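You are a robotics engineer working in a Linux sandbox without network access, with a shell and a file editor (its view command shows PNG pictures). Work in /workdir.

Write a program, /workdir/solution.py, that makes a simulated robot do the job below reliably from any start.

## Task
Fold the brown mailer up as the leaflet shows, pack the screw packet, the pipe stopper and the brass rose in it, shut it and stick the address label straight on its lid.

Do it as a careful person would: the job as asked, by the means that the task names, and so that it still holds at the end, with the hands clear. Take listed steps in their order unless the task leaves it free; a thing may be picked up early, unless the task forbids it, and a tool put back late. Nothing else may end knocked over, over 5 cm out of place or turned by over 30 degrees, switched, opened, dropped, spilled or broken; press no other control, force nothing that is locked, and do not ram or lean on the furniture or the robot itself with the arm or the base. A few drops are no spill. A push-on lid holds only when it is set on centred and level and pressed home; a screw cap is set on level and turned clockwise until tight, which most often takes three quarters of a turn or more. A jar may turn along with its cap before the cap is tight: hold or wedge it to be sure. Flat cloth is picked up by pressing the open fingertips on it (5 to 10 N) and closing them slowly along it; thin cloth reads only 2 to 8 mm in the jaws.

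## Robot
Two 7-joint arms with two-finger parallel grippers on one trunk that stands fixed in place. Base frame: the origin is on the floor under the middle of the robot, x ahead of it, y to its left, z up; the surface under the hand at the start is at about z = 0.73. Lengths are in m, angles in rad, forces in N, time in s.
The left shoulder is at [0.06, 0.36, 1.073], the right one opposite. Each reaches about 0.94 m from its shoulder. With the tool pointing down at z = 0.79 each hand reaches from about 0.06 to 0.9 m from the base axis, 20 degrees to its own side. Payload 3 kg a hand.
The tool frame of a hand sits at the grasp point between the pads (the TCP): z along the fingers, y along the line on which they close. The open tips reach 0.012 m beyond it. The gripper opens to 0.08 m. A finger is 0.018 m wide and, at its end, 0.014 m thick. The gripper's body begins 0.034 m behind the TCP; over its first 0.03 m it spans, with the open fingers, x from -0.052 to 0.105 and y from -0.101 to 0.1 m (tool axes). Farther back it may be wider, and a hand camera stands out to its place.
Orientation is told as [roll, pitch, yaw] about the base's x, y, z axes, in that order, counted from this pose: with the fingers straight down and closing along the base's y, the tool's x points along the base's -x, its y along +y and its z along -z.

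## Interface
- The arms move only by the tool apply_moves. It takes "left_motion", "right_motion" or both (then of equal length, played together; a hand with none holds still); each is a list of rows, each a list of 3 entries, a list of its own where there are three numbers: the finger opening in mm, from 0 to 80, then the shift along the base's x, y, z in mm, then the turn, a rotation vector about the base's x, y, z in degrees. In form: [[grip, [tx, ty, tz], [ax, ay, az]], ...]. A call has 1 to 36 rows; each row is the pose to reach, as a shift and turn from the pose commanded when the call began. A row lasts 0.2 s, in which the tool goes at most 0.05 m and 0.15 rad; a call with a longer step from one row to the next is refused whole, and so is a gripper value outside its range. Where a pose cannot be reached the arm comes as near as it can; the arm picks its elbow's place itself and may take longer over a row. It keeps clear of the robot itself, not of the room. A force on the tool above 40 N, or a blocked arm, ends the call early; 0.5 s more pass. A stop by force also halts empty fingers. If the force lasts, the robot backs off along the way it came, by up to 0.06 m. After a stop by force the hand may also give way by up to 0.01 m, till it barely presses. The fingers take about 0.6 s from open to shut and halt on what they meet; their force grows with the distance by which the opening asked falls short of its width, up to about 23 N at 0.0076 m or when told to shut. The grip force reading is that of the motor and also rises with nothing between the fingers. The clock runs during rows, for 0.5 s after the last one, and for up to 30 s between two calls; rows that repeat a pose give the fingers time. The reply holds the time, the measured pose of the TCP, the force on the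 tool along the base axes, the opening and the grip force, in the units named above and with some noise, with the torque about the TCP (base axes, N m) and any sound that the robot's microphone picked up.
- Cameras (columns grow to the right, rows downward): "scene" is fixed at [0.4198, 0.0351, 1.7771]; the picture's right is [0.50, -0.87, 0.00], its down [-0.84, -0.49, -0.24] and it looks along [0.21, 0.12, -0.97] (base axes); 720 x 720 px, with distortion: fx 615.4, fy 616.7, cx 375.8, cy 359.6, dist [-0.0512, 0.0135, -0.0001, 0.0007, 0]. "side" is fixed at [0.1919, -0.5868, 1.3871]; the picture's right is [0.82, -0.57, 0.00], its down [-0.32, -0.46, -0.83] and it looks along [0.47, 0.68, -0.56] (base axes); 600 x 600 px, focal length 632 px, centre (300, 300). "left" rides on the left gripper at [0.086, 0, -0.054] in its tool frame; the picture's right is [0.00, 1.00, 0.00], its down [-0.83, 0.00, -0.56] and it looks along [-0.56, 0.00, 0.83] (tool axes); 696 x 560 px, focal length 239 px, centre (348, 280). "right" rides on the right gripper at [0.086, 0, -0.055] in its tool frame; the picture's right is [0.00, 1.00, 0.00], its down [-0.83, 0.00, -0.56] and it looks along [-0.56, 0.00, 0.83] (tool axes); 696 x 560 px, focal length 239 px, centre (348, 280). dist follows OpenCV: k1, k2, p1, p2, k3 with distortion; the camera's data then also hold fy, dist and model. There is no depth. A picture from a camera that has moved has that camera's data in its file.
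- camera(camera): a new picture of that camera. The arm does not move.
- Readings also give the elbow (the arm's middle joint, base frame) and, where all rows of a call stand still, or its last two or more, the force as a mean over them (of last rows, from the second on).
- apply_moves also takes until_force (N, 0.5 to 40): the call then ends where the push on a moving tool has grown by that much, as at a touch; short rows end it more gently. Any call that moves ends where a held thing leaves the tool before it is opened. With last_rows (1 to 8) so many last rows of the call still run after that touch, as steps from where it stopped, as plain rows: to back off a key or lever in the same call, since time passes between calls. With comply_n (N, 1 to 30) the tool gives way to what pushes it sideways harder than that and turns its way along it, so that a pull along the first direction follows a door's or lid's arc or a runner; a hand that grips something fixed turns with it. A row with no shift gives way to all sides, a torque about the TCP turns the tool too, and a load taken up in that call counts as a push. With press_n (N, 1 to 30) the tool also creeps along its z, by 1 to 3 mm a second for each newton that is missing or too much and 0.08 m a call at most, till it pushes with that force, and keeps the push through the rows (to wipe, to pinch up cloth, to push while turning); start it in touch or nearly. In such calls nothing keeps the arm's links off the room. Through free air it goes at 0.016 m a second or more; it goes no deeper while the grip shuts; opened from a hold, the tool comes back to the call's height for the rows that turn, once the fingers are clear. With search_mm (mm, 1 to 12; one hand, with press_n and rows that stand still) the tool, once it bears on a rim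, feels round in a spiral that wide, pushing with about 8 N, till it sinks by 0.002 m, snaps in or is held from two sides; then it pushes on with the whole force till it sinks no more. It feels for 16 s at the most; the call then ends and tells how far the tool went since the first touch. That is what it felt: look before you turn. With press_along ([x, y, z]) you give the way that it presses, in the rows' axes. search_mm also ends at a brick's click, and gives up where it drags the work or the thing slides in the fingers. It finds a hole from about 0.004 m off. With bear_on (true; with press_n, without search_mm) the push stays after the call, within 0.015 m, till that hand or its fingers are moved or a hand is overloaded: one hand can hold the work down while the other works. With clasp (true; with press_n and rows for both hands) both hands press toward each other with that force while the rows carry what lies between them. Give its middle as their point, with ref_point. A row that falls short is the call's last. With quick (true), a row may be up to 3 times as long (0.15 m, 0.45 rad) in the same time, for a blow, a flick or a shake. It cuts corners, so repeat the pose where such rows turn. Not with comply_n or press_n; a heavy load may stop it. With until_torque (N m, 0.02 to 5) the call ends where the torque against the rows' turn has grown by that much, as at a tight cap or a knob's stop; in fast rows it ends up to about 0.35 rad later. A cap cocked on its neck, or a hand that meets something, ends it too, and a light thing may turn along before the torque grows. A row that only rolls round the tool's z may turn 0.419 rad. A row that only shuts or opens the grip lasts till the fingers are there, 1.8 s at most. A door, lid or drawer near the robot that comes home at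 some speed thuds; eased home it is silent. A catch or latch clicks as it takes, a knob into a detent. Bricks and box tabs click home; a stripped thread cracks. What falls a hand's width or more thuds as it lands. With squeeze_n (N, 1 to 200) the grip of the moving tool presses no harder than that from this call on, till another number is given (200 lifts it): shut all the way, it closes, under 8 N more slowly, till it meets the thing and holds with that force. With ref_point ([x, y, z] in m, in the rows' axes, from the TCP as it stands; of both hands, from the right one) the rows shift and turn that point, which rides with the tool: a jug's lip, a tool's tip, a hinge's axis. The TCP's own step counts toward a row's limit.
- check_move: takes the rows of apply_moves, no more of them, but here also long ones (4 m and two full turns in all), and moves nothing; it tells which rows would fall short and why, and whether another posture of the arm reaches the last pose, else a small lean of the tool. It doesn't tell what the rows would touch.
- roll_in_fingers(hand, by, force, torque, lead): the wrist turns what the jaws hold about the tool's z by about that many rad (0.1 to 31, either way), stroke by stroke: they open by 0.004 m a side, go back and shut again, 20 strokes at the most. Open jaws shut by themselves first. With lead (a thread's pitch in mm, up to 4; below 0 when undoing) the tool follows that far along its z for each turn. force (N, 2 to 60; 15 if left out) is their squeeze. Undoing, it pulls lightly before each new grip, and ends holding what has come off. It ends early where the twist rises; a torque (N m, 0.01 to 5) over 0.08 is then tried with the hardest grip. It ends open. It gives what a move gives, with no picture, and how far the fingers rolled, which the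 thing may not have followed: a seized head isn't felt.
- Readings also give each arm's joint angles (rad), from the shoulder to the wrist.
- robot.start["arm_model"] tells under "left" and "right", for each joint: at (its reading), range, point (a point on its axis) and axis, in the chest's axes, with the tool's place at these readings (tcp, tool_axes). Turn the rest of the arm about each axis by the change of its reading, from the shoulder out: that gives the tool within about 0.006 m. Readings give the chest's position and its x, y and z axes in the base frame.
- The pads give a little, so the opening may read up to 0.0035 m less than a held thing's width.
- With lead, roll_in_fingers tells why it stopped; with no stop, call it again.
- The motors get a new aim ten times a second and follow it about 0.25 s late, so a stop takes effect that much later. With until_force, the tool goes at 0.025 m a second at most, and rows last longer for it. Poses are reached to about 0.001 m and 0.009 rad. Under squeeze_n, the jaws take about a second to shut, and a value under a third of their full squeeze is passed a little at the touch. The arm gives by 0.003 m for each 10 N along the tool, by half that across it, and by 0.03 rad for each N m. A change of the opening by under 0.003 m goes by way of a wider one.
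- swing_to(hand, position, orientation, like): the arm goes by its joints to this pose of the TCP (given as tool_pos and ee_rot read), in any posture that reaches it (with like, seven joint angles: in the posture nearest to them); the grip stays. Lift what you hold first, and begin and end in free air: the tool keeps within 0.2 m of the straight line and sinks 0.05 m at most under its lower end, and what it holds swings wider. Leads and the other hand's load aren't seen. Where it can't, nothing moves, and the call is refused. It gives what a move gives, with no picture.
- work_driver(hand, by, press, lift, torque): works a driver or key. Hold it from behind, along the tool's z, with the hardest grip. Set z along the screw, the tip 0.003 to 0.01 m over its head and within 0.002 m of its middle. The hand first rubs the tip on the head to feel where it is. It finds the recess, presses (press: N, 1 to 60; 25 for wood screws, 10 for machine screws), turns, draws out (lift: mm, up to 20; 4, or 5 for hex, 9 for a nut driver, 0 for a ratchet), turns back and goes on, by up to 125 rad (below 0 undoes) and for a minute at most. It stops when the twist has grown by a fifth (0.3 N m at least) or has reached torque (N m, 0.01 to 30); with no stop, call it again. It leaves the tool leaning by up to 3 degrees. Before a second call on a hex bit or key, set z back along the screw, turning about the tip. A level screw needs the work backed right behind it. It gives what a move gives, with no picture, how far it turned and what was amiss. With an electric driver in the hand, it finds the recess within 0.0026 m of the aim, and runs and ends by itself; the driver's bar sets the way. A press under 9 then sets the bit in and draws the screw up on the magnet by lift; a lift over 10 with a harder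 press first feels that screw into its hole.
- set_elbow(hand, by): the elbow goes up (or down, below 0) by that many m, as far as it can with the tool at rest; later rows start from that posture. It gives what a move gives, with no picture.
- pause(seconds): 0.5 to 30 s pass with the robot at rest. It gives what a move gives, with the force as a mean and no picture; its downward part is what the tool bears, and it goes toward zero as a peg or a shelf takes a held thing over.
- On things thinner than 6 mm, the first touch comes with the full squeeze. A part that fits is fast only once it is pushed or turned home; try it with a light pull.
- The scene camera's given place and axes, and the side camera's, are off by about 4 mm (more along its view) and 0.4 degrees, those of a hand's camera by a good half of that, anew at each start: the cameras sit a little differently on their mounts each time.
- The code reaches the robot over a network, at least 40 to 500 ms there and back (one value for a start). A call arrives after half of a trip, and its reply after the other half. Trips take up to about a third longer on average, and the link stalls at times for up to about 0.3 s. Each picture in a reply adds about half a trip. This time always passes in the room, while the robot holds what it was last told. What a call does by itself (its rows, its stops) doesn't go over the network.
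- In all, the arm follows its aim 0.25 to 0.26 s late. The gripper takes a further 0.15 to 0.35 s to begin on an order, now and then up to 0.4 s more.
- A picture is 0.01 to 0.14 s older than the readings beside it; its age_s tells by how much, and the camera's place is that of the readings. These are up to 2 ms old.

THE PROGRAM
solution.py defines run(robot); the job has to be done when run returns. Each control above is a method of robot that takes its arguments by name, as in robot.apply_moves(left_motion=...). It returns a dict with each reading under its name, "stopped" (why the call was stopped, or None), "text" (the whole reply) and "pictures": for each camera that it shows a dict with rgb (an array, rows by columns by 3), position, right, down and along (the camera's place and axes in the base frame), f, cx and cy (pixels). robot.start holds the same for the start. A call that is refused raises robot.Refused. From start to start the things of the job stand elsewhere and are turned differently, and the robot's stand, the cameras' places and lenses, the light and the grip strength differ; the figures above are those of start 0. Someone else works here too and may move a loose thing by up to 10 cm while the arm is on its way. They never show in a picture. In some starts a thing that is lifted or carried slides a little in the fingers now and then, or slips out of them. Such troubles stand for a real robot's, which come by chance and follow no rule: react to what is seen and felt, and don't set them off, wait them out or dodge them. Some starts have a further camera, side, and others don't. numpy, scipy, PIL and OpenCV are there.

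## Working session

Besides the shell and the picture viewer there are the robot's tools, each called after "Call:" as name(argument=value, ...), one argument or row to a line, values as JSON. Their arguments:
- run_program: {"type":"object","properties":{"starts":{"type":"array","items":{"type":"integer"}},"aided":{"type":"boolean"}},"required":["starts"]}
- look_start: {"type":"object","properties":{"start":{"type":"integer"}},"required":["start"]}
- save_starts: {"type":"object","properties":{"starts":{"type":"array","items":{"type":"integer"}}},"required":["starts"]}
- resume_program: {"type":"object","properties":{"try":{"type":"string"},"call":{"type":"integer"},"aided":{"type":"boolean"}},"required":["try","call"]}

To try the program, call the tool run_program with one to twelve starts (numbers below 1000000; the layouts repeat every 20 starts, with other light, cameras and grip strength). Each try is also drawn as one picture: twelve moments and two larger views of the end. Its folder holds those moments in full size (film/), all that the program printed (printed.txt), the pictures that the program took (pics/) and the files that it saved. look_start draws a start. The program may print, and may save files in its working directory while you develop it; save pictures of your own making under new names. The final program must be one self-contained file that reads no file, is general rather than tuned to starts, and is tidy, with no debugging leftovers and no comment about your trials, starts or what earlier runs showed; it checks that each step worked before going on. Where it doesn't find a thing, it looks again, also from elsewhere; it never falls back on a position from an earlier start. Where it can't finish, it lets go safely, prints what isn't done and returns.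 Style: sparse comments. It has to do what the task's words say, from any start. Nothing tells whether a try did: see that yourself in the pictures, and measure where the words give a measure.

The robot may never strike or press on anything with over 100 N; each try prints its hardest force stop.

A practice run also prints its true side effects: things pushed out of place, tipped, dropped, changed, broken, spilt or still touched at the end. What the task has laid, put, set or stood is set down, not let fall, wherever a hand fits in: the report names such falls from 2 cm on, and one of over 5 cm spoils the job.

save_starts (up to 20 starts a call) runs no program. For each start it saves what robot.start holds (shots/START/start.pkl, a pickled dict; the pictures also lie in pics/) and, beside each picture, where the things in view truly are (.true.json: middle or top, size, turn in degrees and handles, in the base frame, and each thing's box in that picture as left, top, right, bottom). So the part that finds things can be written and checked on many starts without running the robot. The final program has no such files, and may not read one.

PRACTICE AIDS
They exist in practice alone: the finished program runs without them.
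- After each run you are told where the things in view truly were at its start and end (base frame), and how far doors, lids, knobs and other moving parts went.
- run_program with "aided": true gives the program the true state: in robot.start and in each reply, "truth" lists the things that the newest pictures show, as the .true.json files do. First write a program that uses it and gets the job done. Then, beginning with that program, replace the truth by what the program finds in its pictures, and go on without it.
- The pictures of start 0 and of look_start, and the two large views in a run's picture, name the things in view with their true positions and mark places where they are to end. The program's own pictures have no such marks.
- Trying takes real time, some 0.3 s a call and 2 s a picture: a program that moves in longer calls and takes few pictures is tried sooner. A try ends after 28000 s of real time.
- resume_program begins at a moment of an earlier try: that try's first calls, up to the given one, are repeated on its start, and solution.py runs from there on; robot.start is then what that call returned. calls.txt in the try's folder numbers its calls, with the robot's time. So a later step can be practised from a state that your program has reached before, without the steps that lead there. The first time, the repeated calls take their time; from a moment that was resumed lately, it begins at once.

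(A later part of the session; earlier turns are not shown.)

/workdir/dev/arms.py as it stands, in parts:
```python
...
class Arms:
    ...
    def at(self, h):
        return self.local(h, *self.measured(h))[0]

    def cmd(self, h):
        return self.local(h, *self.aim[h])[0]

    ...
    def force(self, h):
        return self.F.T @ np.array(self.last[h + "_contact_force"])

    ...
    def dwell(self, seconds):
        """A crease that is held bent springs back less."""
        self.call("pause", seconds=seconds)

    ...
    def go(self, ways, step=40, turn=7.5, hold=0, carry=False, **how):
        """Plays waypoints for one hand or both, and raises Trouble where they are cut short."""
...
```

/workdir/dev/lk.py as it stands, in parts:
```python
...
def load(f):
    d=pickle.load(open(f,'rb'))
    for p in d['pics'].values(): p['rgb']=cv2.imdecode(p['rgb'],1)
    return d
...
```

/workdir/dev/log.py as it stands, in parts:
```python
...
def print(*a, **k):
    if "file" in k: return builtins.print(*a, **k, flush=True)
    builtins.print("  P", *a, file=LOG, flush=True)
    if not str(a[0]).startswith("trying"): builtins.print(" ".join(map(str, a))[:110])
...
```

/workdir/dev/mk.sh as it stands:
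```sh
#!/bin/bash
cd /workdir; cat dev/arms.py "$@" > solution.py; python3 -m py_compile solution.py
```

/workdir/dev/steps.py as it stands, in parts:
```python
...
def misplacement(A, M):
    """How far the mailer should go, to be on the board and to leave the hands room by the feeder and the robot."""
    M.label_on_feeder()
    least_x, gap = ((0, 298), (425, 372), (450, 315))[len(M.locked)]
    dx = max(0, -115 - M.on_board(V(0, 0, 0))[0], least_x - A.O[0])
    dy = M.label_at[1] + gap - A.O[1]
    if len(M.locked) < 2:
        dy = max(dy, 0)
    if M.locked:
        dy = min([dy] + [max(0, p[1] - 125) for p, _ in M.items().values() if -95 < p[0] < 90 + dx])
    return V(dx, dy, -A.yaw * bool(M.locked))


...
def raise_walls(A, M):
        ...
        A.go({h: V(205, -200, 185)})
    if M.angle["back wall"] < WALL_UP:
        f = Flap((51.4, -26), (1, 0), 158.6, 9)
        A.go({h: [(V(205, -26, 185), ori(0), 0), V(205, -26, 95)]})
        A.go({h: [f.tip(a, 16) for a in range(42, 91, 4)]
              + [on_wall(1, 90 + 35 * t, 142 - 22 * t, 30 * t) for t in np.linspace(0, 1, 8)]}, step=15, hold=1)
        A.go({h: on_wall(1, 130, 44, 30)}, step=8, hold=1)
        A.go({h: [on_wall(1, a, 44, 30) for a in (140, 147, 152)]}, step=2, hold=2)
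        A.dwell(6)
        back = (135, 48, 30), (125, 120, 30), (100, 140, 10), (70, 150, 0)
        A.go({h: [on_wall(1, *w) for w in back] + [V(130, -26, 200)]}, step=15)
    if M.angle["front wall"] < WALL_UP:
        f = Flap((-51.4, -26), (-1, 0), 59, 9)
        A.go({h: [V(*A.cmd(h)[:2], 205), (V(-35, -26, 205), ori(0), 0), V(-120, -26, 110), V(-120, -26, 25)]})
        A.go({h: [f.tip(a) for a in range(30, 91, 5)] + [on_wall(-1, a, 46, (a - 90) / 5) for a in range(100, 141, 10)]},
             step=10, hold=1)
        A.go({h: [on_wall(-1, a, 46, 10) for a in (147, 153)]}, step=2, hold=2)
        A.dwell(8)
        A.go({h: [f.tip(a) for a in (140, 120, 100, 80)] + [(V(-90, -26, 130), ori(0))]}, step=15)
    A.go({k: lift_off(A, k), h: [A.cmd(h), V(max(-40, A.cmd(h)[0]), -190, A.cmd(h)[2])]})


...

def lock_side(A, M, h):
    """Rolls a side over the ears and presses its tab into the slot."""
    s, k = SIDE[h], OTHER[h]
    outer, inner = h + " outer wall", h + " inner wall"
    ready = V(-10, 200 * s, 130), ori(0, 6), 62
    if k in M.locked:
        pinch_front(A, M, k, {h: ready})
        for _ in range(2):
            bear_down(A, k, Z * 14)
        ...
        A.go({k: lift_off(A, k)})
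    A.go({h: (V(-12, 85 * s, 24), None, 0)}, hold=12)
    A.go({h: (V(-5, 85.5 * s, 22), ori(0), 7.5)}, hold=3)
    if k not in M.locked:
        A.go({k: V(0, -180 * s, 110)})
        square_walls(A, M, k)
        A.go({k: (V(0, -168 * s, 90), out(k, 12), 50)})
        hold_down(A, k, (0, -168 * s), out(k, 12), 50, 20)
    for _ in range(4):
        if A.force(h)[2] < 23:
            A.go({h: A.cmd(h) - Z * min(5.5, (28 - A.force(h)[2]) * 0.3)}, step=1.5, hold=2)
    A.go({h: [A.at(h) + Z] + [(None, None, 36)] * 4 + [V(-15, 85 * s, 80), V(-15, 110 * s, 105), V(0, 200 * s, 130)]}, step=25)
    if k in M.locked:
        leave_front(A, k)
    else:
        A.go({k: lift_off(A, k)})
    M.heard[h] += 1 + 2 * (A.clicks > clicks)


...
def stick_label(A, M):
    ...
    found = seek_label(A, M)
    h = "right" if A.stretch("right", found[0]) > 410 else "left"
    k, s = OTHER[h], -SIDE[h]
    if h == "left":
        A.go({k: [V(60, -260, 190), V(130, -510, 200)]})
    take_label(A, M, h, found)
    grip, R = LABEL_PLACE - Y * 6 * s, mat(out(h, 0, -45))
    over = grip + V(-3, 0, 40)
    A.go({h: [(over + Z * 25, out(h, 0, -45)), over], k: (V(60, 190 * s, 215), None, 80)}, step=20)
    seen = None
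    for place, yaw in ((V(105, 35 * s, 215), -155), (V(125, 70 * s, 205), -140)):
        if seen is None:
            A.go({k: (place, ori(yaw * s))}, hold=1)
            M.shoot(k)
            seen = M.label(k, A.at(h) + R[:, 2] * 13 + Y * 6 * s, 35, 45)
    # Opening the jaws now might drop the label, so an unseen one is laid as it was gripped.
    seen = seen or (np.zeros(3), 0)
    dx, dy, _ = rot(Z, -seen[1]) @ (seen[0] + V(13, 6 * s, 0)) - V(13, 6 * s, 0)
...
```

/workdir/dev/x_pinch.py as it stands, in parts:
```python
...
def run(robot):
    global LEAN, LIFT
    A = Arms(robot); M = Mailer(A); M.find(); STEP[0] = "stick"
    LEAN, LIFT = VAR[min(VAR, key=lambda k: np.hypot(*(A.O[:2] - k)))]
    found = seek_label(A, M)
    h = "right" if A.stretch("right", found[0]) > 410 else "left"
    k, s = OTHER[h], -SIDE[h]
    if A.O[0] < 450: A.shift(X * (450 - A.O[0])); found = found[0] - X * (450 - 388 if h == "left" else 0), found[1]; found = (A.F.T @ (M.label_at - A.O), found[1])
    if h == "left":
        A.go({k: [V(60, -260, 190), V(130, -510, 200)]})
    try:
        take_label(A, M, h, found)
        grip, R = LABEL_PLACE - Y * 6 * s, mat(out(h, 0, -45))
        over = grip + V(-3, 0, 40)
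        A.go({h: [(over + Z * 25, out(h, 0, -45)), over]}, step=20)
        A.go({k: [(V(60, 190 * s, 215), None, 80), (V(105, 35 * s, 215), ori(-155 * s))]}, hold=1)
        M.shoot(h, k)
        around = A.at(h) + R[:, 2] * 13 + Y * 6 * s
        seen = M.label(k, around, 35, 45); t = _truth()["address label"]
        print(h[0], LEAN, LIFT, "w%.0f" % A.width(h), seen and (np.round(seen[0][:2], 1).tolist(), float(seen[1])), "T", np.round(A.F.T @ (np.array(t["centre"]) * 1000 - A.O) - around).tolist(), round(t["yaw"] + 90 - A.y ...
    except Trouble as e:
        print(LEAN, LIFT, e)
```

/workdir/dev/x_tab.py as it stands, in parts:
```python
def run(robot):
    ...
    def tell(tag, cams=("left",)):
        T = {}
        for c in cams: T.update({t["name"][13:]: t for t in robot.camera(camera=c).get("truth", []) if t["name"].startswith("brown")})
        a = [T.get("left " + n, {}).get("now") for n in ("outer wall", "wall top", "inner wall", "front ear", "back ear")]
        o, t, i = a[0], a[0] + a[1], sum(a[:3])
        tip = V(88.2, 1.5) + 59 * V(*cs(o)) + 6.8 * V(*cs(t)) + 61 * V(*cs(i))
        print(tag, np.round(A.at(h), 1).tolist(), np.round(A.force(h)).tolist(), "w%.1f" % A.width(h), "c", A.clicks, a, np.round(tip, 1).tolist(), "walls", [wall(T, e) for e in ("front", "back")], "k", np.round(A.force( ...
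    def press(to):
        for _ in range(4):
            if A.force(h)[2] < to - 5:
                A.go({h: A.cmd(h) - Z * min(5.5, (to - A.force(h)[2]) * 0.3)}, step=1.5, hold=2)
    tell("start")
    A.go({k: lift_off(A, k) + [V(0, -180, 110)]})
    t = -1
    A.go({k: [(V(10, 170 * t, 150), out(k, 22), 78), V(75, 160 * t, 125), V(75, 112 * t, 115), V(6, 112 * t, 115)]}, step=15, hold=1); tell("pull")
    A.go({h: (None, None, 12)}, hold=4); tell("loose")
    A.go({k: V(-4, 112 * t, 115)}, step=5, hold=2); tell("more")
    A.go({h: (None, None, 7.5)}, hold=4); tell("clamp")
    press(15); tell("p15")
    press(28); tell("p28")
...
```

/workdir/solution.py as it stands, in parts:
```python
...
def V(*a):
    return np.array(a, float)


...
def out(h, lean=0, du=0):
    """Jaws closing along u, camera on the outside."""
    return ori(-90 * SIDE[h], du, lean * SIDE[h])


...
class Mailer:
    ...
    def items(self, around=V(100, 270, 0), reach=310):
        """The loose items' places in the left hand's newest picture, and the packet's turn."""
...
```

```bash
cd /workdir; export OMP_NUM_THREADS=1; cat > dev/t_wall.py <<'E'
import sys,glob,pickle,math,re
for run in sys.argv[1:]:
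    s=''
    for f in sorted(glob.glob(run+'/look*.pkl')):
        d=pickle.load(open(f,'rb')); T={n[13:]:t for n,t in d['truth'].items() if n.startswith('brown')}
        if not d['step'].startswith(('raise','fold_e','lock_side left')) or len(d['pics'])<2: continue
        def wall(e):
            if e+' wall' in T: return '%.0f'%T[e+' wall']['now']
            for x in ('left','right'):
                t=T.get(f'{x} {e} ear')
                if t and abs(t['axis'][2])>.3: return '%.0f'%(90-math.degrees(math.atan(t['axis'][0]/t['axis'][2]))*(1 if e=='back' else -1))
            return '?'
        s+=f" {d['step'][0]}{d['step'][10:11] if ' ' in d['step'] else ''}:{wall('front')}/{wall('back')}"
        if d['step'].startswith('lock'): s+='+' if d['after']['left outer wall']>80 else '-'
    print(run[5:],s)
E
python3 dev/t_wall.py runs/080_start* runs/081_start* runs/082_start*; grep -n "WALL_DWELL" runs/080_start6/solution.py; grep "raise_walls:" runs/082_start68/moves.txt | sed 's/ e1[^|]*//g' | cut -c1-140; cat dev/x_dwell.py; cat runs/079*/printed.txt | head -30
```

```text
080_start0  r:27/? r:87/87 fl:83/74 fl:72/74 fr:87/88 ll:88/88+
080_start1  r:37/? r:85/85 fl:76/69 fr:?/85 ll:86/85- ll:86/84- ll:85/84-
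080_start11  r:37/? r:88/87 fl:76/71 fr:88/87 ll:88/86- ll:?/87- ll:88/85-
080_start25  r:36/? r:87/87 fl:84/74 fl:74/72 fr:88/87 ll:?/89+
080_start3  r:38/? r:88/88 fl:76/70 fr:88/88 ll:91/89+
080_start34  r:27/? r:85/84 fl:80/69 fl:72/70 fr:85/85 ll:88/91+
080_start35  r:36/? r:85/84 fl:83/70 fl:?/69 fr:85/84 ll:?/84+ ll:?/90+
080_start36  r:35/? r:87/86 fl:75/71 fr:88/87 ll:88/85+
080_start37  r:36/? r:88/88 fl:76/70 fr:88/88 ll:88/87+
080_start39  r:27/? r:85/83 fl:74/68 fr:85/84 ll:88/89+
080_start4  r:31/? r:85/83 fl:74/69 fr:85/84 ll:89/89+
080_start6  r:30/? r:85/83 fl:81/69 fl:73/69 fr:86/84 ll:85/84+
081_start41  r:37/? r:87/85 fl:85/72 fl:74/70 fr:87/86 ll:?/90+
081_start42  r:35/? r:85/85 fl:73/69 fr:86/85 ll:87/91+
081_start43  r:36/? r:87/85 fl:76/71 fr:87/86 ll:87/84+
081_start48  r:37/? r:87/85 fl:76/69 fr:87/86 ll:87/85+
081_start51  r:37/? r:87/85 fl:74/70 fr:87/86 ll:87/84- ll:87/83+
081_start53  r:32/? r:86/85 fl:75/69 fr:84/86 ll:88/91+
081_start54  r:27/? r:86/85 fl:75/71 fr:87/85 ll:86/84+
081_start55  r:36/? r:86/85 fl:76/70 fr:87/86 ll:87/87+ ll:87/89+
081_start57  r:36/? r:87/84 fl:83/69 fl:74/69 fr:87/85 ll:?/85+
081_start59  r:34/? r:87/85 fl:76/70 fr:87/86 ll:88/90+
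082_start61  r:36/? r:87/86 fl:84/74 fl:76/74 fr:88/87 ll:?/88+
082_start62  r:35/? r:87/85 fl:75/70 fr:87/87 ll:89/89+
082_start63  r:36/? r:88/85 fl:76/69 fr:88/86 ll:88/84+
082_start68  r:35/? r:88/87 fl:76/76 fr:87/87 ll:87/85- ll:86/84- ll:86/83-
082_start71  r:36/? r:88/85 fl:86/71 fl:76/71 fr:76/71 fr:76/71 fr:76/71
082_start73  r:32/? r:87/86 fl:85/71 fl:76/71 fr:87/87 ll:89/91+
082_start74  r:28/? r:88/85 fl:86/71 fl:76/71 fr:88/86 ll:88/91+
082_start75  r:36/? r:87/87 fl:83/73 fl:76/73 fr:88/87 ll:89/89+
082_start77  r:36/? r:88/86 fl:82/75 fl:77/75 fr:88/87 ll:89/89+
082_start79  r:27/? r:88/85 fl:76/70 fr:88/86 ll:88/91+
359:        A.dwell(WALL_DWELL)
368:        A.dwell(WALL_DWELL)
741:WALL_DWELL = 5
846:        global WALL_DWELL
847:        WALL_DWELL = 8 if round(self.A.O[0]) in (585, 435, 491, 443) or round(self.A.O[1]) == -140 else 3.5
848:        print("  dwell", WALL_DWELL, file=LOG)
raise_walls:758 t101 c0 |L [2.4,171.9,91.6] d[1,0,-2] F[1,-1,0] w70|r [23.9,-197.0,150.3] d[0,-2,0] F[0,0,0] w80
raise_walls:766 t124 c0 |l [3.7,171.5,5.1] d[-1,1,-9] F[0,1,23] w70 |R [204.7,-22.9,94.6] d[0,-3,0] F[0,0,0] w0
raise_walls:767 t130 c0 |l [3.6,171.4,5.1] d[-1,1,-9] F[1,1,24] w70 |R [-8.1,-25.2,95.5] d[0,-1,1] F[0,0,1] w0
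raise_walls:769 t132 c0 |l [3.6,171.4,5.1] d[-1,1,-9] F[-1,1,24] w70 |R [31.5,-23.0,32.2] d[1,-3,-1] F[1,0,2] w0
raise_walls:770 t135 c0 |l [3.5,171.4,5.1] d[-1,1,-9] F[0,0,23] w70 |R [23.3,-23.4,24.5] d[-2,-3,-6] F[3,-1,20] w0
raise_walls:773 t147 c0 |l [3.3,171.3,5.1] d[0,1,-9] F[-1,0,23] w70 |R [127.5,-24.5,199.9] d[2,-2,0] F[0,0,0] w0
raise_walls:776 t150 c0 |l [3.4,171.3,5.1] d[-1,1,-9] F[-1,-1,23] w70 |R [-122.4,-22.7,27.7] d[2,-3,-3] F[0,0,-1] w0
raise_walls:777 t154 c0 |l [3.9,171.5,5.1] d[-1,1,-9] F[2,-2,22] w70 |R [-27.2,-24.4,32.6] d[1,-2,-2] F[-3,0,4] w0
raise_walls:779 t156 c0 |l [3.9,171.6,5.1] d[-1,1,-9] F[1,-2,22] w70 |R [-22.4,-24.4,27.2] d[2,-2,-5] F[-7,-2,15] w0
raise_walls:781 t168 c0 |l [3.9,171.8,5.1] d[-1,1,-9] F[2,-1,24] w70 |R [-91.7,-24.0,129.9] d[2,-2,0] F[-1,0,1] w0
raise_walls:782 t170 c0 |L [5.2,171.0,29.4] d[-1,1,1] F[0,1,-1] w70|R [-43.7,-187.5,126.2] d[4,-2,4] F[0,0,0] w0

def run(robot):
    A = Arms(robot); M = Mailer(A); M.find()
    x = round(M.T["brown mailer"]["centre"][0] * 1000)
    dwell = {438: 0, 435: 3, 443: 12}[x]
    h, k, f, o, spot = "right", "left", Flap((-51.4, -28), (-1, 0), 59, 14), out("right"), (58, 50)
    def ang(tag):
        r = A.call("camera", camera=h); t = {t["name"]: t for t in r["truth"]}.get("brown mailer front wall")
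        return f"{tag}:{t and t['now']}"
    A.go({h: (f.edge + f.n * 3 + Z * 90, o, 0), k: (V(*spot, 90), out(k, 17), 76)})
    hold_down(A, k, spot, out(k, 17))
    stand_up(A, h, f, 0)
    A.go({h: [f.tip(a) for a in range(65, 81, 5)]}, step=6, hold=1)
    s = [f"dwell {dwell}"]
    if dwell:
        s.append(ang("peak"))
        for _ in range(dwell // 3):
            r = A.call("pause", seconds=2.5); s.append(f"F{r['right_contact_force'][0]:.2f}")
    A.go({h: [f.tip(a) for a in range(70, 40, -15)] + [f.tip(30) + f.n * 8]}, step=15)
    s.append(ang("rest"))
    for w in (2, 6, 20):
        A.call("pause", seconds=w); s.append(ang("rest"))
    builtins.print(*s)
dwell 12 peak:76.5 F-2.30 F-3.30 F-4.10 F-3.20 rest:43.7 rest:43.7 rest:43.7 rest:43.7
dwell 0 rest:36.7 rest:36.7 rest:36.7 rest:36.7
```

```bash
cd /workdir; python3 - <<'E'
s=open('dev/x_tab.py').read()
a=s.index('    tell("start")')
s=s[:a]+'''    def push(to):
        for _ in range(5):
            if A.force(h)[2] < to - 2: A.go({h: A.cmd(h) - Z * min(4, (to - A.force(h)[2]) * 0.28)}, step=1.3, hold=2)
    A.go({h: [A.at(h)] + [(None, None, 13)] * 3})
    push(8)
    A.go({h: (None, None, 7.5)}, hold=4); tell("closed")
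    push(33); tell("p33")
    for _ in range(3):
        A.dwell(4); A.go({h: A.cmd(h)}); tell("dwell"); push(33)
    for _ in range(3):
        p = A.cmd(h); A.go({h: [p + Z * 8, p] * 3}, step=2, hold=2); tell("dither")
    for _ in range(2):
        p = A.cmd(h); A.go({h: [p + Y * 4, p - Y * 4] * 2 + [p]}, step=2, hold=2); tell("rock")
'''
open('dev/x_tab.py','w').write(s)
E
bash dev/mk.sh dev/sight.py dev/steps.py dev/x_tab.py
```

```text
(no output)
```

Call:
resume_program(
  try="082_start68",
  call=145,
  aided=true,
)

```text
start 68: the program crashed; ended at 460 s after 32 calls; force stops 2, the hardest at 41 N; side effects: parcel right inner is still touched; parcel left side is still touched; parcel left inner is still touched; parcel left roll is still touched; picture: runs/088_start68/film.png
truly, at the start (base frame, m): brown mailer middle [0.438, -0.04, 0.743], turned -90.0 degrees; screw packet middle [0.523, 0.224, 0.75], turned -109.0 degrees; brown mailer inside top [0.442, -0.04, 0.745], turned -90.0 degrees; pipe stopper middle [0.415, 0.3, 0.75], turned -7.0 degrees; brass rose middle [0.649, 0.3, 0.75], turned -109.0 degrees; address label middle [0.493, -0.34, 0.817], turned -90.0 degrees; brown mailer right wall top middle [0.438, -0.191, 0.743], turned to -0.0 degrees (shut 90.0, open 0.0); brown mailer right inner wall middle [0.438, -0.223, 0.743], turned to -0.0 degrees (shut 90.0, open 0.0); brown mailer right outer wall middle [0.438, -0.158, 0.743], turned to 0.0 degrees (shut 90.0, open 0.0); label feeder middle [0.554, -0.34, 0.779], turned -90.0 degrees; brown mailer right back ear middle [0.518, -0.147, 0.743], turned to 0.0 degrees (shut 90.0, open 0.0); brown mailer left inner wall middle [0.438, 0.143, 0.743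], turned to -0.0 degrees (shut 90.0, open 0.0); brown mailer right front ear middle [0.358, -0.147, 0.743], turned to -0.0 degrees (shut 90.0, open 0.0); brown mailer right lid wing middle [0.599, -0.138, 0.743], turned to 0.0 degrees (shut 90.0, open 0.0); brown mailer left wall top middle [0.438, 0.111, 0.743], turned to -0.0 degrees (shut 90.0, open 0.0); brown mailer left back ear middle [0.518, 0.068, 0.743], turned to 0.0 degrees (shut 90.0, open 0.0)
truly, at the end (base frame, m): brown mailer middle [0.446, -0.042, 0.743], turned -91.0 degrees; screw packet middle [0.523, 0.224, 0.75], turned -109.0 degrees; brown mailer inside top [0.45, -0.042, 0.745], turned -91.0 degrees; pipe stopper middle [0.415, 0.3, 0.75], turned -7.0 degrees; brass rose middle [0.649, 0.3, 0.75], turned -109.0 degrees; address label middle [0.493, -0.34, 0.817], turned -90.0 degrees; brown mailer left outer wall middle [0.448, 0.046, 0.773], turned to 89.6 degrees (shut 90.0, open 0.0); brown mailer left inner wall middle [0.448, 0.04, 0.774], turned to 89.1 degrees (shut 90.0, open 0.0); brown mailer right inner wall middle [0.443, -0.225, 0.743], turned to 0.1 degrees (shut 90.0, open 0.0); brown mailer left front ear middle [0.418, 0.044, 0.772], turned to 89.4 degrees (shut 90.0, open 0.0); brown mailer right wall top middle [0.443, -0.193, 0.743], turned to -0.1 degrees (shut 90.0, open 0.0); brown mailer left wall top middle [0.448, 0.043, 0.802], turned to 91.4 degrees (shut 90.0, open 0.0); brown mailer right outer wall middle [0.444, -0.16, 0.743], turned to 0.0 degrees (shut 90.0, open 0.0); brown mailer right front ear middle [0.415, -0.127, 0.772], turned to 88.9 degrees (shut 90.0, open 0.0); brown mailer right back ear middle [0.477, -0.13, 0.774], turned to 84.1 degrees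 (shut 90.0, open 0.0); brown mailer front wall middle [0.394, -0.041, 0.773], turned to 87.7 degrees (shut 90.0, open 0.0)
truly, parts that move: brown mailer right wall top turns from 90 (shut) to 0 (open) degrees: -0 at the start, -0.4 to 0.4 on the way, -0.1 at the end; brown mailer right inner wall turns from 90 (shut) to 0 (open) degrees: -0 at the start, -0 to 0.9 on the way, 0.1 at the end; brown mailer right outer wall turns from 90 (shut) to 0 (open) degrees: 0 at the start, -1.7 to 0 on the way, 0 at the end; brown mailer right back ear turns from 90 (shut) to 0 (open) degrees: 0 at the start, 0 to 84.2 on the way, 84.1 at the end; brown mailer left inner wall turns from 90 (shut) to 0 (open) degrees: -0 at the start, -0 to 121.9 on the way, 89.1 at the end; brown mailer right front ear turns from 90 (shut) to 0 (open) degrees: -0 at the start, -0 to 88.9 on the way, 88.9 at the end; brown mailer right lid wing turns from 90 (shut) to 0 (open) degrees: 0 at the start, 0 to 0 on the way, 0 at the end; brown mailer left wall top turns from 90 (shut) to 0 (open) degrees: -0 at the start, -0 to 91.4 on the way, 91.4 at the end
closed [-2.9, 86.8, 18.8] [0.0, 2.0, 8.0] w9.1 c 0 [90.4, 61.3, 118.3, 89.9, None] [81.8, 2.7] walls [87.7, 83.7] k [-1.0, 1.0, 4.0] yaw -1.1
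p33 [-2.9, 86.7, 15.6] [1.0, 7.0, 31.0] w9.3 c 1 [89.6, 89.1, 91.4, 89.4, None] [81.9, -0.3] walls [87.7, 83.7] k [0.0, -1.0, 4.0] yaw -1.1
dwell [-3.0, 86.3, 15.5] [2.0, 6.0, 29.0] w9.3 c 1 [89.6, 90.1, 90.3, 89.4, None] [81.8, -0.5] walls [87.7, 83.7] k [1.0, -1.0, 4.0] yaw -1.1
dwell [-2.6, 85.8, 15.6] [-1.0, 6.0, 33.0] w9.3 c 1 [89.6, 90.8, 89.7, 89.4, None] [81.9, -0.5] walls [87.7, 83.7] k [-1.0, -2.0, 4.0] yaw -1.1
dwell [-2.5, 85.6, 15.6] [-2.0, 7.0, 33.0] w9.3 c 1 [89.7, 90.8, 89.6, 89.5, None] [81.8, -0.6] walls [87.7, 83.7] k [-0.0, -3.0, 5.0] yaw -1.1
dither [-2.5, 85.4, 15.6] [-3.0, 7.0, 33.0] w9.3 c 1 [89.6, 90.9, 89.5, 89.4, None] [81.8, -0.6] walls [87.7, 83.7] k [0.0, -3.0, 5.0] yaw -1.1
dither [-2.5, 85.4, 15.6] [-3.0, 6.0, 32.0] w9.3 c 1 [89.6, 91.0, 89.5, 89.4, None] [81.9, -0.6] walls [87.7, 83.7] k [-0.0, -1.0, 4.0] yaw -1.1
dither [-2.6, 85.5, 15.4] [-0.0, 6.0, 32.0] w9.3 c 1 [89.6, 91.0, 89.4, 89.4, None] [81.8, -0.6] walls [87.7, 83.7] k [-0.0, -3.0, 4.0] yaw -1.1
rock [-2.6, 85.4, 15.4] [-1.0, 4.0, 29.0] w9.3 c 1 [89.7, 91.3, 89.1, 89.5, None] [81.8, -0.6] walls [87.7, 84.2] k [-0.0, -2.0, 5.0] yaw -1.1
Traceback (most recent call last):
  File "solution.py", line 1304, in run
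    p = A.cmd(h); A.go({h: [p + Y * 4, p - Y * 4] * 2 + [p]}, step=2, hold=2); tell("rock")
                  ~~~~^^^^^^^^^^^^^^^^^^^^^^^^^^^^^^^^^^^^^^^^^^^^^^^^^^^^^^^
  File "solution.py", line 194, in go
    raise Trouble(stop or "a pose was out of reach")
<run_path>.Trouble: stopped in row 16 (left hand): the force on the tool passed its limit at 40 N (the readings are from after the stop); the commanded pose is now the measured one
```

```bash
cd /workdir; python3 - <<'E'
s=open('dev/steps.py').read()
a=s.index("    for _ in range(4):\n        if A.force(h)[2] < 23:"); b=s.index("    A.go({h: [A.at(h) + Z] + [(None, None, 36)] * 4")
s=s[:a]+"    press_ridge(A, h)\n"+s[b:]
s=s.replace('''def lock_side(A, M, h):''','''def press_ridge(A, h):
    """Presses with the gripper's body, setting it on with loose jaws so that their friction takes little of the push."""
    A.go({h: [A.at(h)] + [(None, None, 13)] * 3})
    for push in (8, 32):
        for _ in range(6):
            if A.force(h)[2] < push - 2:
                A.go({h: A.cmd(h) - Z * min(4, (push - A.force(h)[2]) * 0.28)}, step=1.3, hold=2)
        A.go({h: (None, None, 7.5)}, hold=4)


def lock_side(A, M, h):''')
s=s.replace("A.dwell(6)","A.dwell(8)")
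s=s.replace('''    dy = M.label_at[1] + gap - A.O[1]
''','''    dy = M.label_at[1] + gap - A.O[1]
    label = A.F.T @ (M.label_at - A.O)
    if not M.locked and label[1] > -350:
        dx = min(dx, label[0] - 56)
''')
open('dev/steps.py','w').write(s)
E
cat dev/fake.py
```

```text
import sys, pickle, json, glob, numpy as np, math, os
from scipy.spatial.transform import Rotation as Rot
sys.path.insert(0,'/workdir/dev'); import ik
DOWN = np.diag([-1.0, 1.0, -1.0])
class Fake:
    class Refused(Exception): pass
    def __init__(s, n, G):
        s.G=G; s.start=pickle.load(open(f'/workdir/shots/{n}/start.pkl','rb')); s.T={}
        for f in glob.glob(f'/workdir/shots/{n}/pics/*.true.json'):
            for t in json.load(open(f))['things']: s.T[t['name']]=t
        s.start['truth']=list(s.T.values()); s.r=dict(s.start); s.r['pictures']={}; s.calls=0; s.pics=0; s.poses=[]
    def apply_moves(s, **k):
        f=sys._getframe(4); fn=f.f_code.co_name; s.calls+=1; r=s.r=dict(s.r); r['stopped']=None; r['text']='click' if fn=='lock_side' else ''
        for h in ('left','right'):
            rows=k.get(h+'_motion')
            if not rows: continue
            assert len(rows)<=36
            p0=np.array(r[h+'_tool_pos']); R0=Rot.from_euler('xyz',r[h+'_ee_rot']); pp,RR=p0,R0
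            for g,t,a in rows:
                assert 0<=g<=80,(fn,g)
                p=p0+np.array(t)/1000; R=Rot.from_rotvec(a,degrees=True)*R0
                assert np.linalg.norm(p-pp)<0.05 and (R*RR.inv()).magnitude()<0.15,(fn,f.f_lineno)
                pp,RR=p,R; s.poses.append((f'{fn}:{f.f_lineno}',h,p,R.as_matrix()@DOWN,g))
            r[h+'_tool_pos']=p.tolist(); r[h+'_ee_rot']=R.as_euler('xyz').tolist(); r[h+'_gripper_width']=max(g,3*(fn=='lift_outer'))/1000; r[h+'_elbow']=[0,0,1.2]
            st=s.G['STEP'][0]
            if st.startswith('pack') and g==0:
                n=st[5:]; w=s.G['ITEMS'][n][0]
                if fn=='pick': s.w=f.f_locals['width']
                r[h+'_gripper_width']=s.w/1000
        r['clock']+=0.2*len(rows or k.get('left_motion'))+0.85
        set=lambda n,a: s.T.setdefault('brown mailer '+n,{'name':'brown mailer '+n,'axis':[0,1,0]}).update(now=a)
        L=f.f_locals
        if fn=='raise_flap' and s.calls and 'stand' in getattr(s,'prev',''): set(L['name'],55)
        if fn=='raise_walls': s.after=[('front wall',85),('back wall',85)]
        if fn=='park':
            for n,a in getattr(s,'after',[]): set(n,a)
        if fn=='fold_ear': set(L['h']+(' back ear' if L['end']>0 else ' front ear'),85)
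        if fn=='crease_inner': set(L['h']+' inner wall',80)
        if fn=='lift_outer': set(L['h']+' outer wall',42)
        if fn=='roll_in': set(L['h']+' outer wall',90)
        if fn=='fold_wing': set(L['h']+' lid wing',90)
        if fn=='shut': s.after=[('lid',90)]
        if fn=='set_down': s.T['screw packet'].update(centre=(np.array(s.T['brown mailer']['centre'])+[.11,.29,0]).tolist(),yaw=-135)
        if fn=='pack' and L['name'] in L['M'].packed: s.T[L['name']]['centre']=s.T['brown mailer']['centre']
        if fn=='stick_label': s.T['address label']['centre']=(np.array(s.T['brown mailer']['centre'])+[0,-.022,.06]).tolist()
        if fn=='slide' and s.prev!='slide': s.T['brown mailer']['centre'][0]+=L['du']/1000
        s.prev=fn
        return r
    def pause(s,seconds):
        s.r['clock']+=seconds+0.4; return s.r
    def camera(s,camera):
        s.pics+=1; s.r['clock']+=0.6; return {**s.r,'text':'','truth':list(s.T.values())}
def dry(n, quiet=True):
    os.makedirs('/tmp/dry',exist_ok=True); os.chdir('/tmp/dry')
    G={}; exec(compile(open('/workdir/solution.py').read(),'solution.py','exec'),G)
    if quiet: G['print']=lambda *a,**k: print(*a) if not k and str(a[0]).startswith(('stop','done','try','  !')) else None
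    r=Fake(n,G); G['run'](r); print(n,'calls',r.calls,'pics',r.pics,'t',round(r.r['clock'])); return r
def reach(r):
    q={h:np.array([-1.2,1.05,1.4,2.4,-1.3,1.15,-0.4]) for h in ('left','right')}; bad={}; on=False
    for w,h,p,R,g in r.poses:
        on=on or not w.startswith('park')
        if not on: continue
        if w.startswith('park'): q[h]=np.array([-1.2,1.05,1.4,2.4,-1.3,1.15,-0.4]); q[h],e=ik.ik(h,q[h],p,R,25); continue
        q[h],e=ik.ik(h,q[h],p,R,8); lo,hi=np.array(ik.M[h]['range']).T; m=np.minimum(q[h]-lo,hi-q[h])
        if q[h][3]>2.84: bad['near '+w+h[0]]=max(bad.get('near '+w+h[0],(0,0)),(round(q[h][3]*100),4))
        if e>0.003 or m.min()<0.02: bad[w+h[0]]=max(bad.get(w+h[0],(0,0)),(round(e*1000),int(m.argmin())+1))
    print('  ',' '.join(f'{k}:{v[0]}/q{v[1]}' for k,v in bad.items()))
def clear(r):
    import model
    c=np.array(r.T['label feeder']['centre'])*1000 if 'label feeder' in r.T else np.array(r.T['address label']['centre'])*1000+[61,0,-38]
    g=lambda a,b,n: np.linspace(a,b,n)
    B={'feeder':np.array([(x,y,z) for x in g(-59,59,25) for y in g(-60,60,25) for z in g(-37,38,16) if abs(x)>58 or abs(y)>59 or z>37])+c,
       'label':np.array([(x,y,38) for x in g(-83,-59,7) for y in g(-40,40,17)])+c}
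    bad={}
    for w,h,p,R,gr in r.poses:
        if h=='left' or w.startswith('take_label'): continue
        tip=p*1000+R[:,2]*12
        for n,Q in B.items():
            if np.linalg.norm(tip-c)>330: continue
            L=(Q-tip)@R
            for hn,(P,E) in model.hulls(gr).items():
                d=(L@E[:,:3].T+E[:,3]).max(1).min()
                if d<12: k=f'{w}/{hn}/{n}'; bad[k]=min(bad.get(k,99),round(d))
    print('   C',' '.join(f'{k}:{v}' for k,v in bad.items()))
if __name__=='__main__':
    for n in sys.argv[1:]: r=dry(int(n), len(sys.argv)>2); (reach(r), clear(r)) if not os.environ.get("Q") else 0
```

```bash
cd /workdir; python3 - <<'E'
s=open('dev/steps.py').read()
s=s.replace('''    A.go({h: [(over + Z * 25, out(h, 0, -45)), over], k: (V(60, 190 * s, 215), None, 80)}, step=20)
''','''    A.go({h: [(over + Z * 25, out(h, 0, -45)), over]}, step=20)
    A.go({k: (V(60, 190 * s, 215), None, 80)})
''')
open('dev/steps.py','w').write(s)
E
bash dev/mk.sh dev/sight.py dev/steps.py dev/log.py; python3 -m pyflakes solution.py 2>/dev/null | head; sed -n '/^def take_label/,/^# ---.*job/p' dev/steps.py
```

```text
def take_label(A, M, h, found):
    """Lifts the edge that stands out of the feeder on the lower pad before the pinch, so that the label does not kink."""
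    def on_pad(du, dz, g):
        return found[0] + T @ (V(du - 22, 6 * SIDE[h], dz) + across(-45) * 9 + across(45) * g / 2), o, g

    for _ in range(3):
        T = rot(Z, found[1])
        o = A.attitude(h, T @ mat(out(h, 0, -45)))
        above = on_pad(-4, 58, 28)[0], o + V(0, 20, 0), 28
        A.go({h: [above, on_pad(-20, 16, 28)]}, hold=1)
        M.shoot(h)
        before, found = found[0], M.label_on_feeder(h)
        if found is None:
            break
        if np.linalg.norm(found[0] - before) < 6:
            found = (found[0] + before) / 2, 0
            A.go({h: [on_pad(-9, 2, 28), on_pad(-4, -3, 28)]}, hold=1)
            A.go({h: [on_pad(-1, -1, 24), on_pad(0, 2, 20), on_pad(0.7, 4, 16), on_pad(2, 8, 8)]}, step=3, hold=2)
            A.go({h: (None, None, 0)}, hold=2, squeeze_n=5)
            A.go({h: A.cmd(h) + Z * 14}, step=7, hold=1)
            if np.linalg.norm(A.force(h)) > 6:
                raise Trouble("the label does not come off")
            return A.go({h: A.cmd(h) + V(5, 30, 25)}, step=20)
        A.go({h: above})
    raise Trouble("the label is not where it was")


def stick_label(A, M):
    """One hand lays the label down from its far edge, the other pins it and then presses it on all over."""
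    found = seek_label(A, M)
    h = "right" if A.stretch("right", found[0]) > 410 else "left"
    k, s = OTHER[h], -SIDE[h]
    if h == "left":
        A.go({k: [V(60, -260, 190), V(130, -510, 200)]})
    take_label(A, M, h, found)
    grip, R = LABEL_PLACE - Y * 6 * s, mat(out(h, 0, -45))
    over = grip + V(-3, 0, 40)
    A.go({h: [(over + Z * 25, out(h, 0, -45)), over]}, step=20)
    A.go({k: (V(60, 190 * s, 215), None, 80)})
    seen = None
    for place, yaw in ((V(105, 35 * s, 215), -155), (V(125, 70 * s, 205), -140)):
        if seen is None:
            A.go({k: (place, ori(yaw * s))}, hold=1)
            M.shoot(k)
            seen = M.label(k, A.at(h) + R[:, 2] * 13 + Y * 6 * s, 35, 45)
    # Opening the jaws now might drop the label, so an unseen one is laid as it was gripped.
    seen = seen or (np.zeros(3), 0)
    dx, dy, _ = rot(Z, -seen[1]) @ (seen[0] + V(13, 6 * s, 0)) - V(13, 6 * s, 0)
    held, grip = A.attitude(h, rot(rot(Y, 45) @ Z, -seen[1]) @ R), grip - V(dx, dy, 0)
    q = grip + V(22 + dx, 0, 0) - R[:, 2] * (35 + dx)
    o = tilted(-112 * s, 44)
    r = LABEL_PLACE + V(22, 27 * s, 0) - mat(o)[:, 0] * 9
    A.go({h: [(q + Z * 20, held), q + Z * 12], k: [V(120, 150 * s, 150), (r + V(20, 60 * s, 45), o, 0)]}, step=25)
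    A.go({h: [q + Z * 8, q, grip + V(-7, 0, 19), grip + V(-10, 0, 12.5)]}, step=3, hold=1)
    A.go({k: [r + V(3, 8 * s, 12)] + [r + Z * z for z in (5, 2, 0, -2, -4)]}, hold=2)
    A.go({h: [(None, None, 9)] * 3 + [grip + V(-25, 0, 13), grip + V(-45, 0, 23)]}, step=4, squeeze_n=200)
    A.go({h: [(V(-35, -70 * s, 105), out(h, 0, -30)), (V(20, -200 * s, 140), out(h))],
          k: [r + Z * 5, r + V(0, 5 * s, 20), (LABEL_PLACE + V(10, 32 * s, 18), out(k))]})
    for du in (11, -11):
        A.go({k: [LABEL_PLACE + V(du, dv * s, z) for dv in (31, 15, 0, -15, -31) for z in (5, 0, -4.5, -4.5, 5)]})


# ---------------------------------------------------------------- the job
```

Call:
run_program(
  starts=[101,103,115,100,102,114,119,111,106,108,117,112],
  aided=true,
)

```text
start 101: the program ran to its end; ended at 685 s after 247 calls; force stops 3, the hardest at 40 N; side effects: none; picture: runs/089_start101/film.png
truly, at the start (base frame, m): brown mailer middle [0.388, -0.04, 0.743], turned -90.0 degrees; screw packet middle [0.58, 0.282, 0.75], turned -101.0 degrees; brown mailer inside top [0.392, -0.04, 0.745], turned -90.0 degrees; pipe stopper middle [0.602, 0.148, 0.75], turned 93.0 degrees; brass rose middle [0.469, 0.335, 0.75], turned -179.0 degrees; address label middle [0.443, -0.34, 0.817], turned -90.0 degrees; brown mailer left inner wall middle [0.388, 0.143, 0.743], turned to -0.0 degrees (shut 90.0, open 0.0); brown mailer left wall top middle [0.388, 0.111, 0.743], turned to -0.0 degrees (shut 90.0, open 0.0); brown mailer left back ear middle [0.468, 0.068, 0.743], turned to 0.0 degrees (shut 90.0, open 0.0); brown mailer left lid wing middle [0.549, 0.059, 0.743], turned to 0.0 degrees (shut 90.0, open 0.0); brown mailer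 left outer wall middle [0.388, 0.078, 0.743], turned to 0.0 degrees (shut 90.0, open 0.0); leaflet middle [0.831, -0.031, 0.863], turned -81.0 degrees; brown mailer right lid wing middle [0.549, -0.138, 0.743], turned to 0.0 degrees (shut 90.0, open 0.0); brown mailer tuck flap middle [0.624, -0.04, 0.743], turned to -0.0 degrees (shut 90.0, open 0.0); brown mailer lid middle [0.548, -0.04, 0.743], turned to -0.0 degrees (shut 90.0, open 0.0); brown mailer left front ear middle [0.308, 0.068, 0.743], turned to -0.0 degrees (shut 90.0, open 0.0)
truly, at the end (base frame, m): brown mailer middle [0.433, 0.035, 0.743], turned -88.0 degrees; screw packet middle [0.58, 0.282, 0.75], turned -101.0 degrees; brown mailer inside top [0.437, 0.036, 0.745], turned -88.0 degrees; pipe stopper middle [0.602, 0.148, 0.75], turned 93.0 degrees; brass rose middle [0.469, 0.335, 0.75], turned -179.0 degrees; address label middle [0.443, -0.34, 0.817], turned -90.0 degrees; brown mailer right inner wall middle [0.438, -0.1, 0.819], turned to 12.8 degrees (shut 90.0, open 0.0); brown mailer right lid wing middle [0.496, -0.061, 0.852], turned to 1.3 degrees (shut 90.0, open 0.0); brown mailer left lid wing middle [0.49, 0.136, 0.852], turned to 0.1 degrees (shut 90.0, open 0.0); brown mailer right wall top middle [0.438, -0.097, 0.788], turned to 29.6 degrees (shut 90.0, open 0.0); brown mailer left wall top middle [0.43, 0.121, 0.803], turned to 89.9 degrees (shut 90.0, open 0.0); brown mailer right outer wall middle [0.437, -0.074, 0.764], turned to 43.5 degrees (shut 90.0, open 0.0); brown mailer right back ear middle [0.467, -0.05, 0.773], turned to 85.4 degrees (shut 90.0, open 0.0); brown mailer left outer wall middle [0.43, 0.124, 0.773], turned to 89.5 degrees (shut 90.0, open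 0.0); brown mailer left back ear middle [0.462, 0.122, 0.773], turned to 89.4 degrees (shut 90.0, open 0.0); brown mailer left inner wall middle [0.43, 0.117, 0.774], turned to 89.4 degrees (shut 90.0, open 0.0)
truly, parts that move: brown mailer left inner wall turns from 90 (shut) to 0 (open) degrees: -0 at the start, -0.8 to 129.1 on the way, 89.4 at the end; brown mailer left wall top turns from 90 (shut) to 0 (open) degrees: -0 at the start, -0.9 to 90.9 on the way, 89.9 at the end; brown mailer left back ear turns from 90 (shut) to 0 (open) degrees: 0 at the start, -23.4 to 148.1 on the way, 89.4 at the end; brown mailer left lid wing turns from 90 (shut) to 0 (open) degrees: 0 at the start, 0 to 0.2 on the way, 0.1 at the end; brown mailer left outer wall turns from 90 (shut) to 0 (open) degrees: 0 at the start, -0.8 to 90.5 on the way, 89.5 at the end; brown mailer right lid wing turns from 90 (shut) to 0 (open) degrees: 0 at the start, 0 to 7.2 on the way, 1.3 at the end; brown mailer tuck flap turns from 90 (shut) to 0 (open) degrees: -0 at the start, -0 to 110 on the way, 32.4 at the end; brown mailer lid turns from 90 (shut) to 0 (open) degrees: -0 at the start, -0 to 5.6 on the way, 1.1 at the end
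stopped (it did not work); not done: roll in the right side; pack the brass rose; pack the pipe stopper; pack

start 103: the program ran to its end; ended at 953 s after 339 calls; force stops 0; side effects: none; picture: runs/089_start103/film.png
truly, at the start (base frame, m): brown mailer middle [0.435, -0.121, 0.743], turned -90.0 degrees; screw packet middle [0.474, 0.23, 0.75], turned -100.0 degrees; brown mailer inside top [0.439, -0.121, 0.745], turned -90.0 degrees; pipe stopper middle [0.682, 0.036, 0.75], turned -131.0 degrees; brass rose middle [0.577, 0.097, 0.75], turned -155.0 degrees; address label middle [0.49, -0.421, 0.817], turned -90.0 degrees; label feeder middle [0.551, -0.421, 0.779], turned -90.0 degrees; brown mailer left inner wall middle [0.435, 0.062, 0.743], turned to -0.0 degrees (shut 90.0, open 0.0); brown mailer left wall top middle [0.435, 0.03, 0.743], turned to -0.0 degrees (shut 90.0, open 0.0); brown mailer right lid wing middle [0.595, -0.219, 0.743], turned to 0.0 degrees (shut 90.0, open 0.0); brown mailer left back ear middle [0.514, -0.013, 0.743], turned to 0.0 degrees (shut 90.0, open 0.0); brown mailer right back ear middle [0.514, -0.228, 0.743], turned to 0.0 degrees (shut 90.0, open 0.0); brown mailer left outer wall middle [0.435, -0.003, 0.743], turned to 0.0 degrees (shut 90.0, open 0.0); brown mailer right inner wall middle [0.435, -0.303, 0.743], turned to -0.0 degrees (shut 90.0, open 0.0); brown mailer left lid wing middle [0.595, -0.022, 0.743], turned to 0.0 degrees (shut 90.0, open 0.0); brown mailer right wall top middle [0.435, -0.272, 0.743], turned to -0.0 degrees (shut 90.0, open 0.0)
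truly, at the end (base frame, m): brown mailer middle [0.455, -0.106, 0.743], turned -88.0 degrees; screw packet middle [0.48, -0.105, 0.753], turned 93.0 degrees; brown mailer inside top [0.459, -0.106, 0.745], turned -88.0 degrees; pipe stopper middle [0.439, -0.079, 0.753], turned -109.0 degrees; brass rose middle [0.442, -0.137, 0.753], turned -73.0 degrees; address label middle [0.452, -0.128, 0.802], turned -89.0 degrees; brown mailer right wall top middle [0.458, -0.191, 0.803], turned to 89.7 degrees (shut 90.0, open 0.0); brown mailer left wall top middle [0.451, -0.021, 0.803], turned to 89.2 degrees (shut 90.0, open 0.0); brown mailer right outer wall middle [0.458, -0.194, 0.773], turned to 89.5 degrees (shut 90.0, open 0.0); brown mailer right back ear middle [0.486, -0.19, 0.771], turned to 89.5 degrees (shut 90.0, open 0.0); brown mailer right lid wing middle [0.459, -0.182, 0.779], turned to 92.0 degrees (shut 90.0, open 0.0); brown mailer right inner wall middle [0.458, -0.187, 0.774], turned to 89.6 degrees (shut 90.0, open 0.0); brown mailer right front ear middle [0.426, -0.192, 0.774], turned to 89.4 degrees (shut 90.0, open 0.0); brown mailer left outer wall middle [0.451, -0.017, 0.773], turned to 89.5 degrees (shut 90.0, open 0.0); brown mailer left back ear middle [0.479, -0.02, 0.771], turned to 89.5 degrees (shut 90.0, open 0.0); brown mailer left lid wing middle [0.453, -0.029, 0.779], turned to 89.0 degrees (shut 90.0, open 0.0)
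truly, parts that move: brown mailer left inner wall turns from 90 (shut) to 0 (open) degrees: -0 at the start, -10.3 to 108.6 on the way, 90.1 at the end; brown mailer left wall top turns from 90 (shut) to 0 (open) degrees: -0 at the start, -0.7 to 103.9 on the way, 89.2 at the end; brown mailer right lid wing turns from 90 (shut) to 0 (open) degrees: 0 at the start, 0 to 169.6 on the way, 92 at the end; brown mailer left back ear turns from 90 (shut) to 0 (open) degrees: 0 at the start, -23.9 to 146.5 on the way, 89.5 at the end; brown mailer right back ear turns from 90 (shut) to 0 (open) degrees: 0 at the start, -23.9 to 149.8 on the way, 89.5 at the end; brown mailer left outer wall turns from 90 (shut) to 0 (open) degrees: 0 at the start, -0.5 to 90.4 on the way, 89.5 at the end; brown mailer right inner wall turns from 90 (shut) to 0 (open) degrees: -0 at the start, -0 to 109.2 on the way, 89.6 at the end; brown mailer left lid wing turns from 90 (shut) to 0 (open) degrees: 0 at the start, 0 to 167.7 on the way, 89 at the end
done

start 115: the program ran to its end; ended at 948 s after 384 calls; force stops 2, the hardest at 40 N; side effects: none; picture: runs/089_start115/film.png
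truly, at the start (base frame, m): brown mailer middle [0.388, 0.01, 0.743], turned -90.0 degrees; screw packet middle [0.659, 0.309, 0.75], turned -112.0 degrees; brown mailer inside top [0.392, 0.01, 0.745], turned -90.0 degrees; pipe stopper middle [0.628, 0.192, 0.75], turned -22.0 degrees; brass rose middle [0.463, 0.374, 0.75], turned -45.0 degrees; address label middle [0.443, -0.29, 0.817], turned -90.0 degrees; label feeder middle [0.504, -0.29, 0.779], turned -90.0 degrees; brown mailer right lid wing middle [0.549, -0.088, 0.743], turned to 0.0 degrees (shut 90.0, open 0.0); brown mailer right back ear middle [0.468, -0.097, 0.743], turned to 0.0 degrees (shut 90.0, open 0.0); brown mailer right inner wall middle [0.388, -0.173, 0.743], turned to -0.0 degrees (shut 90.0, open 0.0); brown mailer right wall top middle [0.388, -0.141, 0.743], turned to -0.0 degrees (shut 90.0, open 0.0); brown mailer right outer wall middle [0.388, -0.108, 0.743], turned to 0.0 degrees (shut 90.0, open 0.0); brown mailer lid middle [0.548, 0.01, 0.743], turned to -0.0 degrees (shut 90.0, open 0.0); brown mailer back wall middle [0.469, 0.01, 0.743], turned to -0.0 degrees (shut 90.0, open 0.0); teal job board middle [0.463, 0.01, 0.736], turned -90.0 degrees; brown mailer tuck flap middle [0.624, 0.01, 0.743], turned to -0.0 degrees (shut 90.0, open 0.0)
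truly, at the end (base frame, m): brown mailer middle [0.453, 0.027, 0.743], turned -88.0 degrees; screw packet middle [0.482, 0.029, 0.753], turned -88.0 degrees; brown mailer inside top [0.457, 0.027, 0.745], turned -88.0 degrees; pipe stopper middle [0.439, 0.053, 0.753], turned -1.0 degrees; brass rose middle [0.44, -0.001, 0.753], turned 54.0 degrees; address label middle [0.453, 0.007, 0.802], turned -88.0 degrees; brown mailer right wall top middle [0.455, -0.058, 0.803], turned to 89.4 degrees (shut 90.0, open 0.0); brown mailer left wall top middle [0.451, 0.112, 0.803], turned to 88.7 degrees (shut 90.0, open 0.0); brown mailer right outer wall middle [0.455, -0.062, 0.773], turned to 89.5 degrees (shut 90.0, open 0.0); brown mailer left outer wall middle [0.451, 0.115, 0.773], turned to 89.5 degrees (shut 90.0, open 0.0); brown mailer right back ear middle [0.484, -0.057, 0.771], turned to 89.4 degrees (shut 90.0, open 0.0); brown mailer right lid wing middle [0.457, -0.05, 0.779], turned to 89.0 degrees (shut 90.0, open 0.0); label feeder middle [0.504, -0.291, 0.779], turned -89.0 degrees; brown mailer left back ear middle [0.479, 0.113, 0.771], turned to 89.4 degrees (shut 90.0, open 0.0); brown mailer left lid wing middle [0.452, 0.104, 0.779], turned to 89.0 degrees (shut 90.0, open 0.0); brown mailer right inner wall middle [0.455, -0.055, 0.774], turned to 89.9 degrees (shut 90.0, open 0.0)
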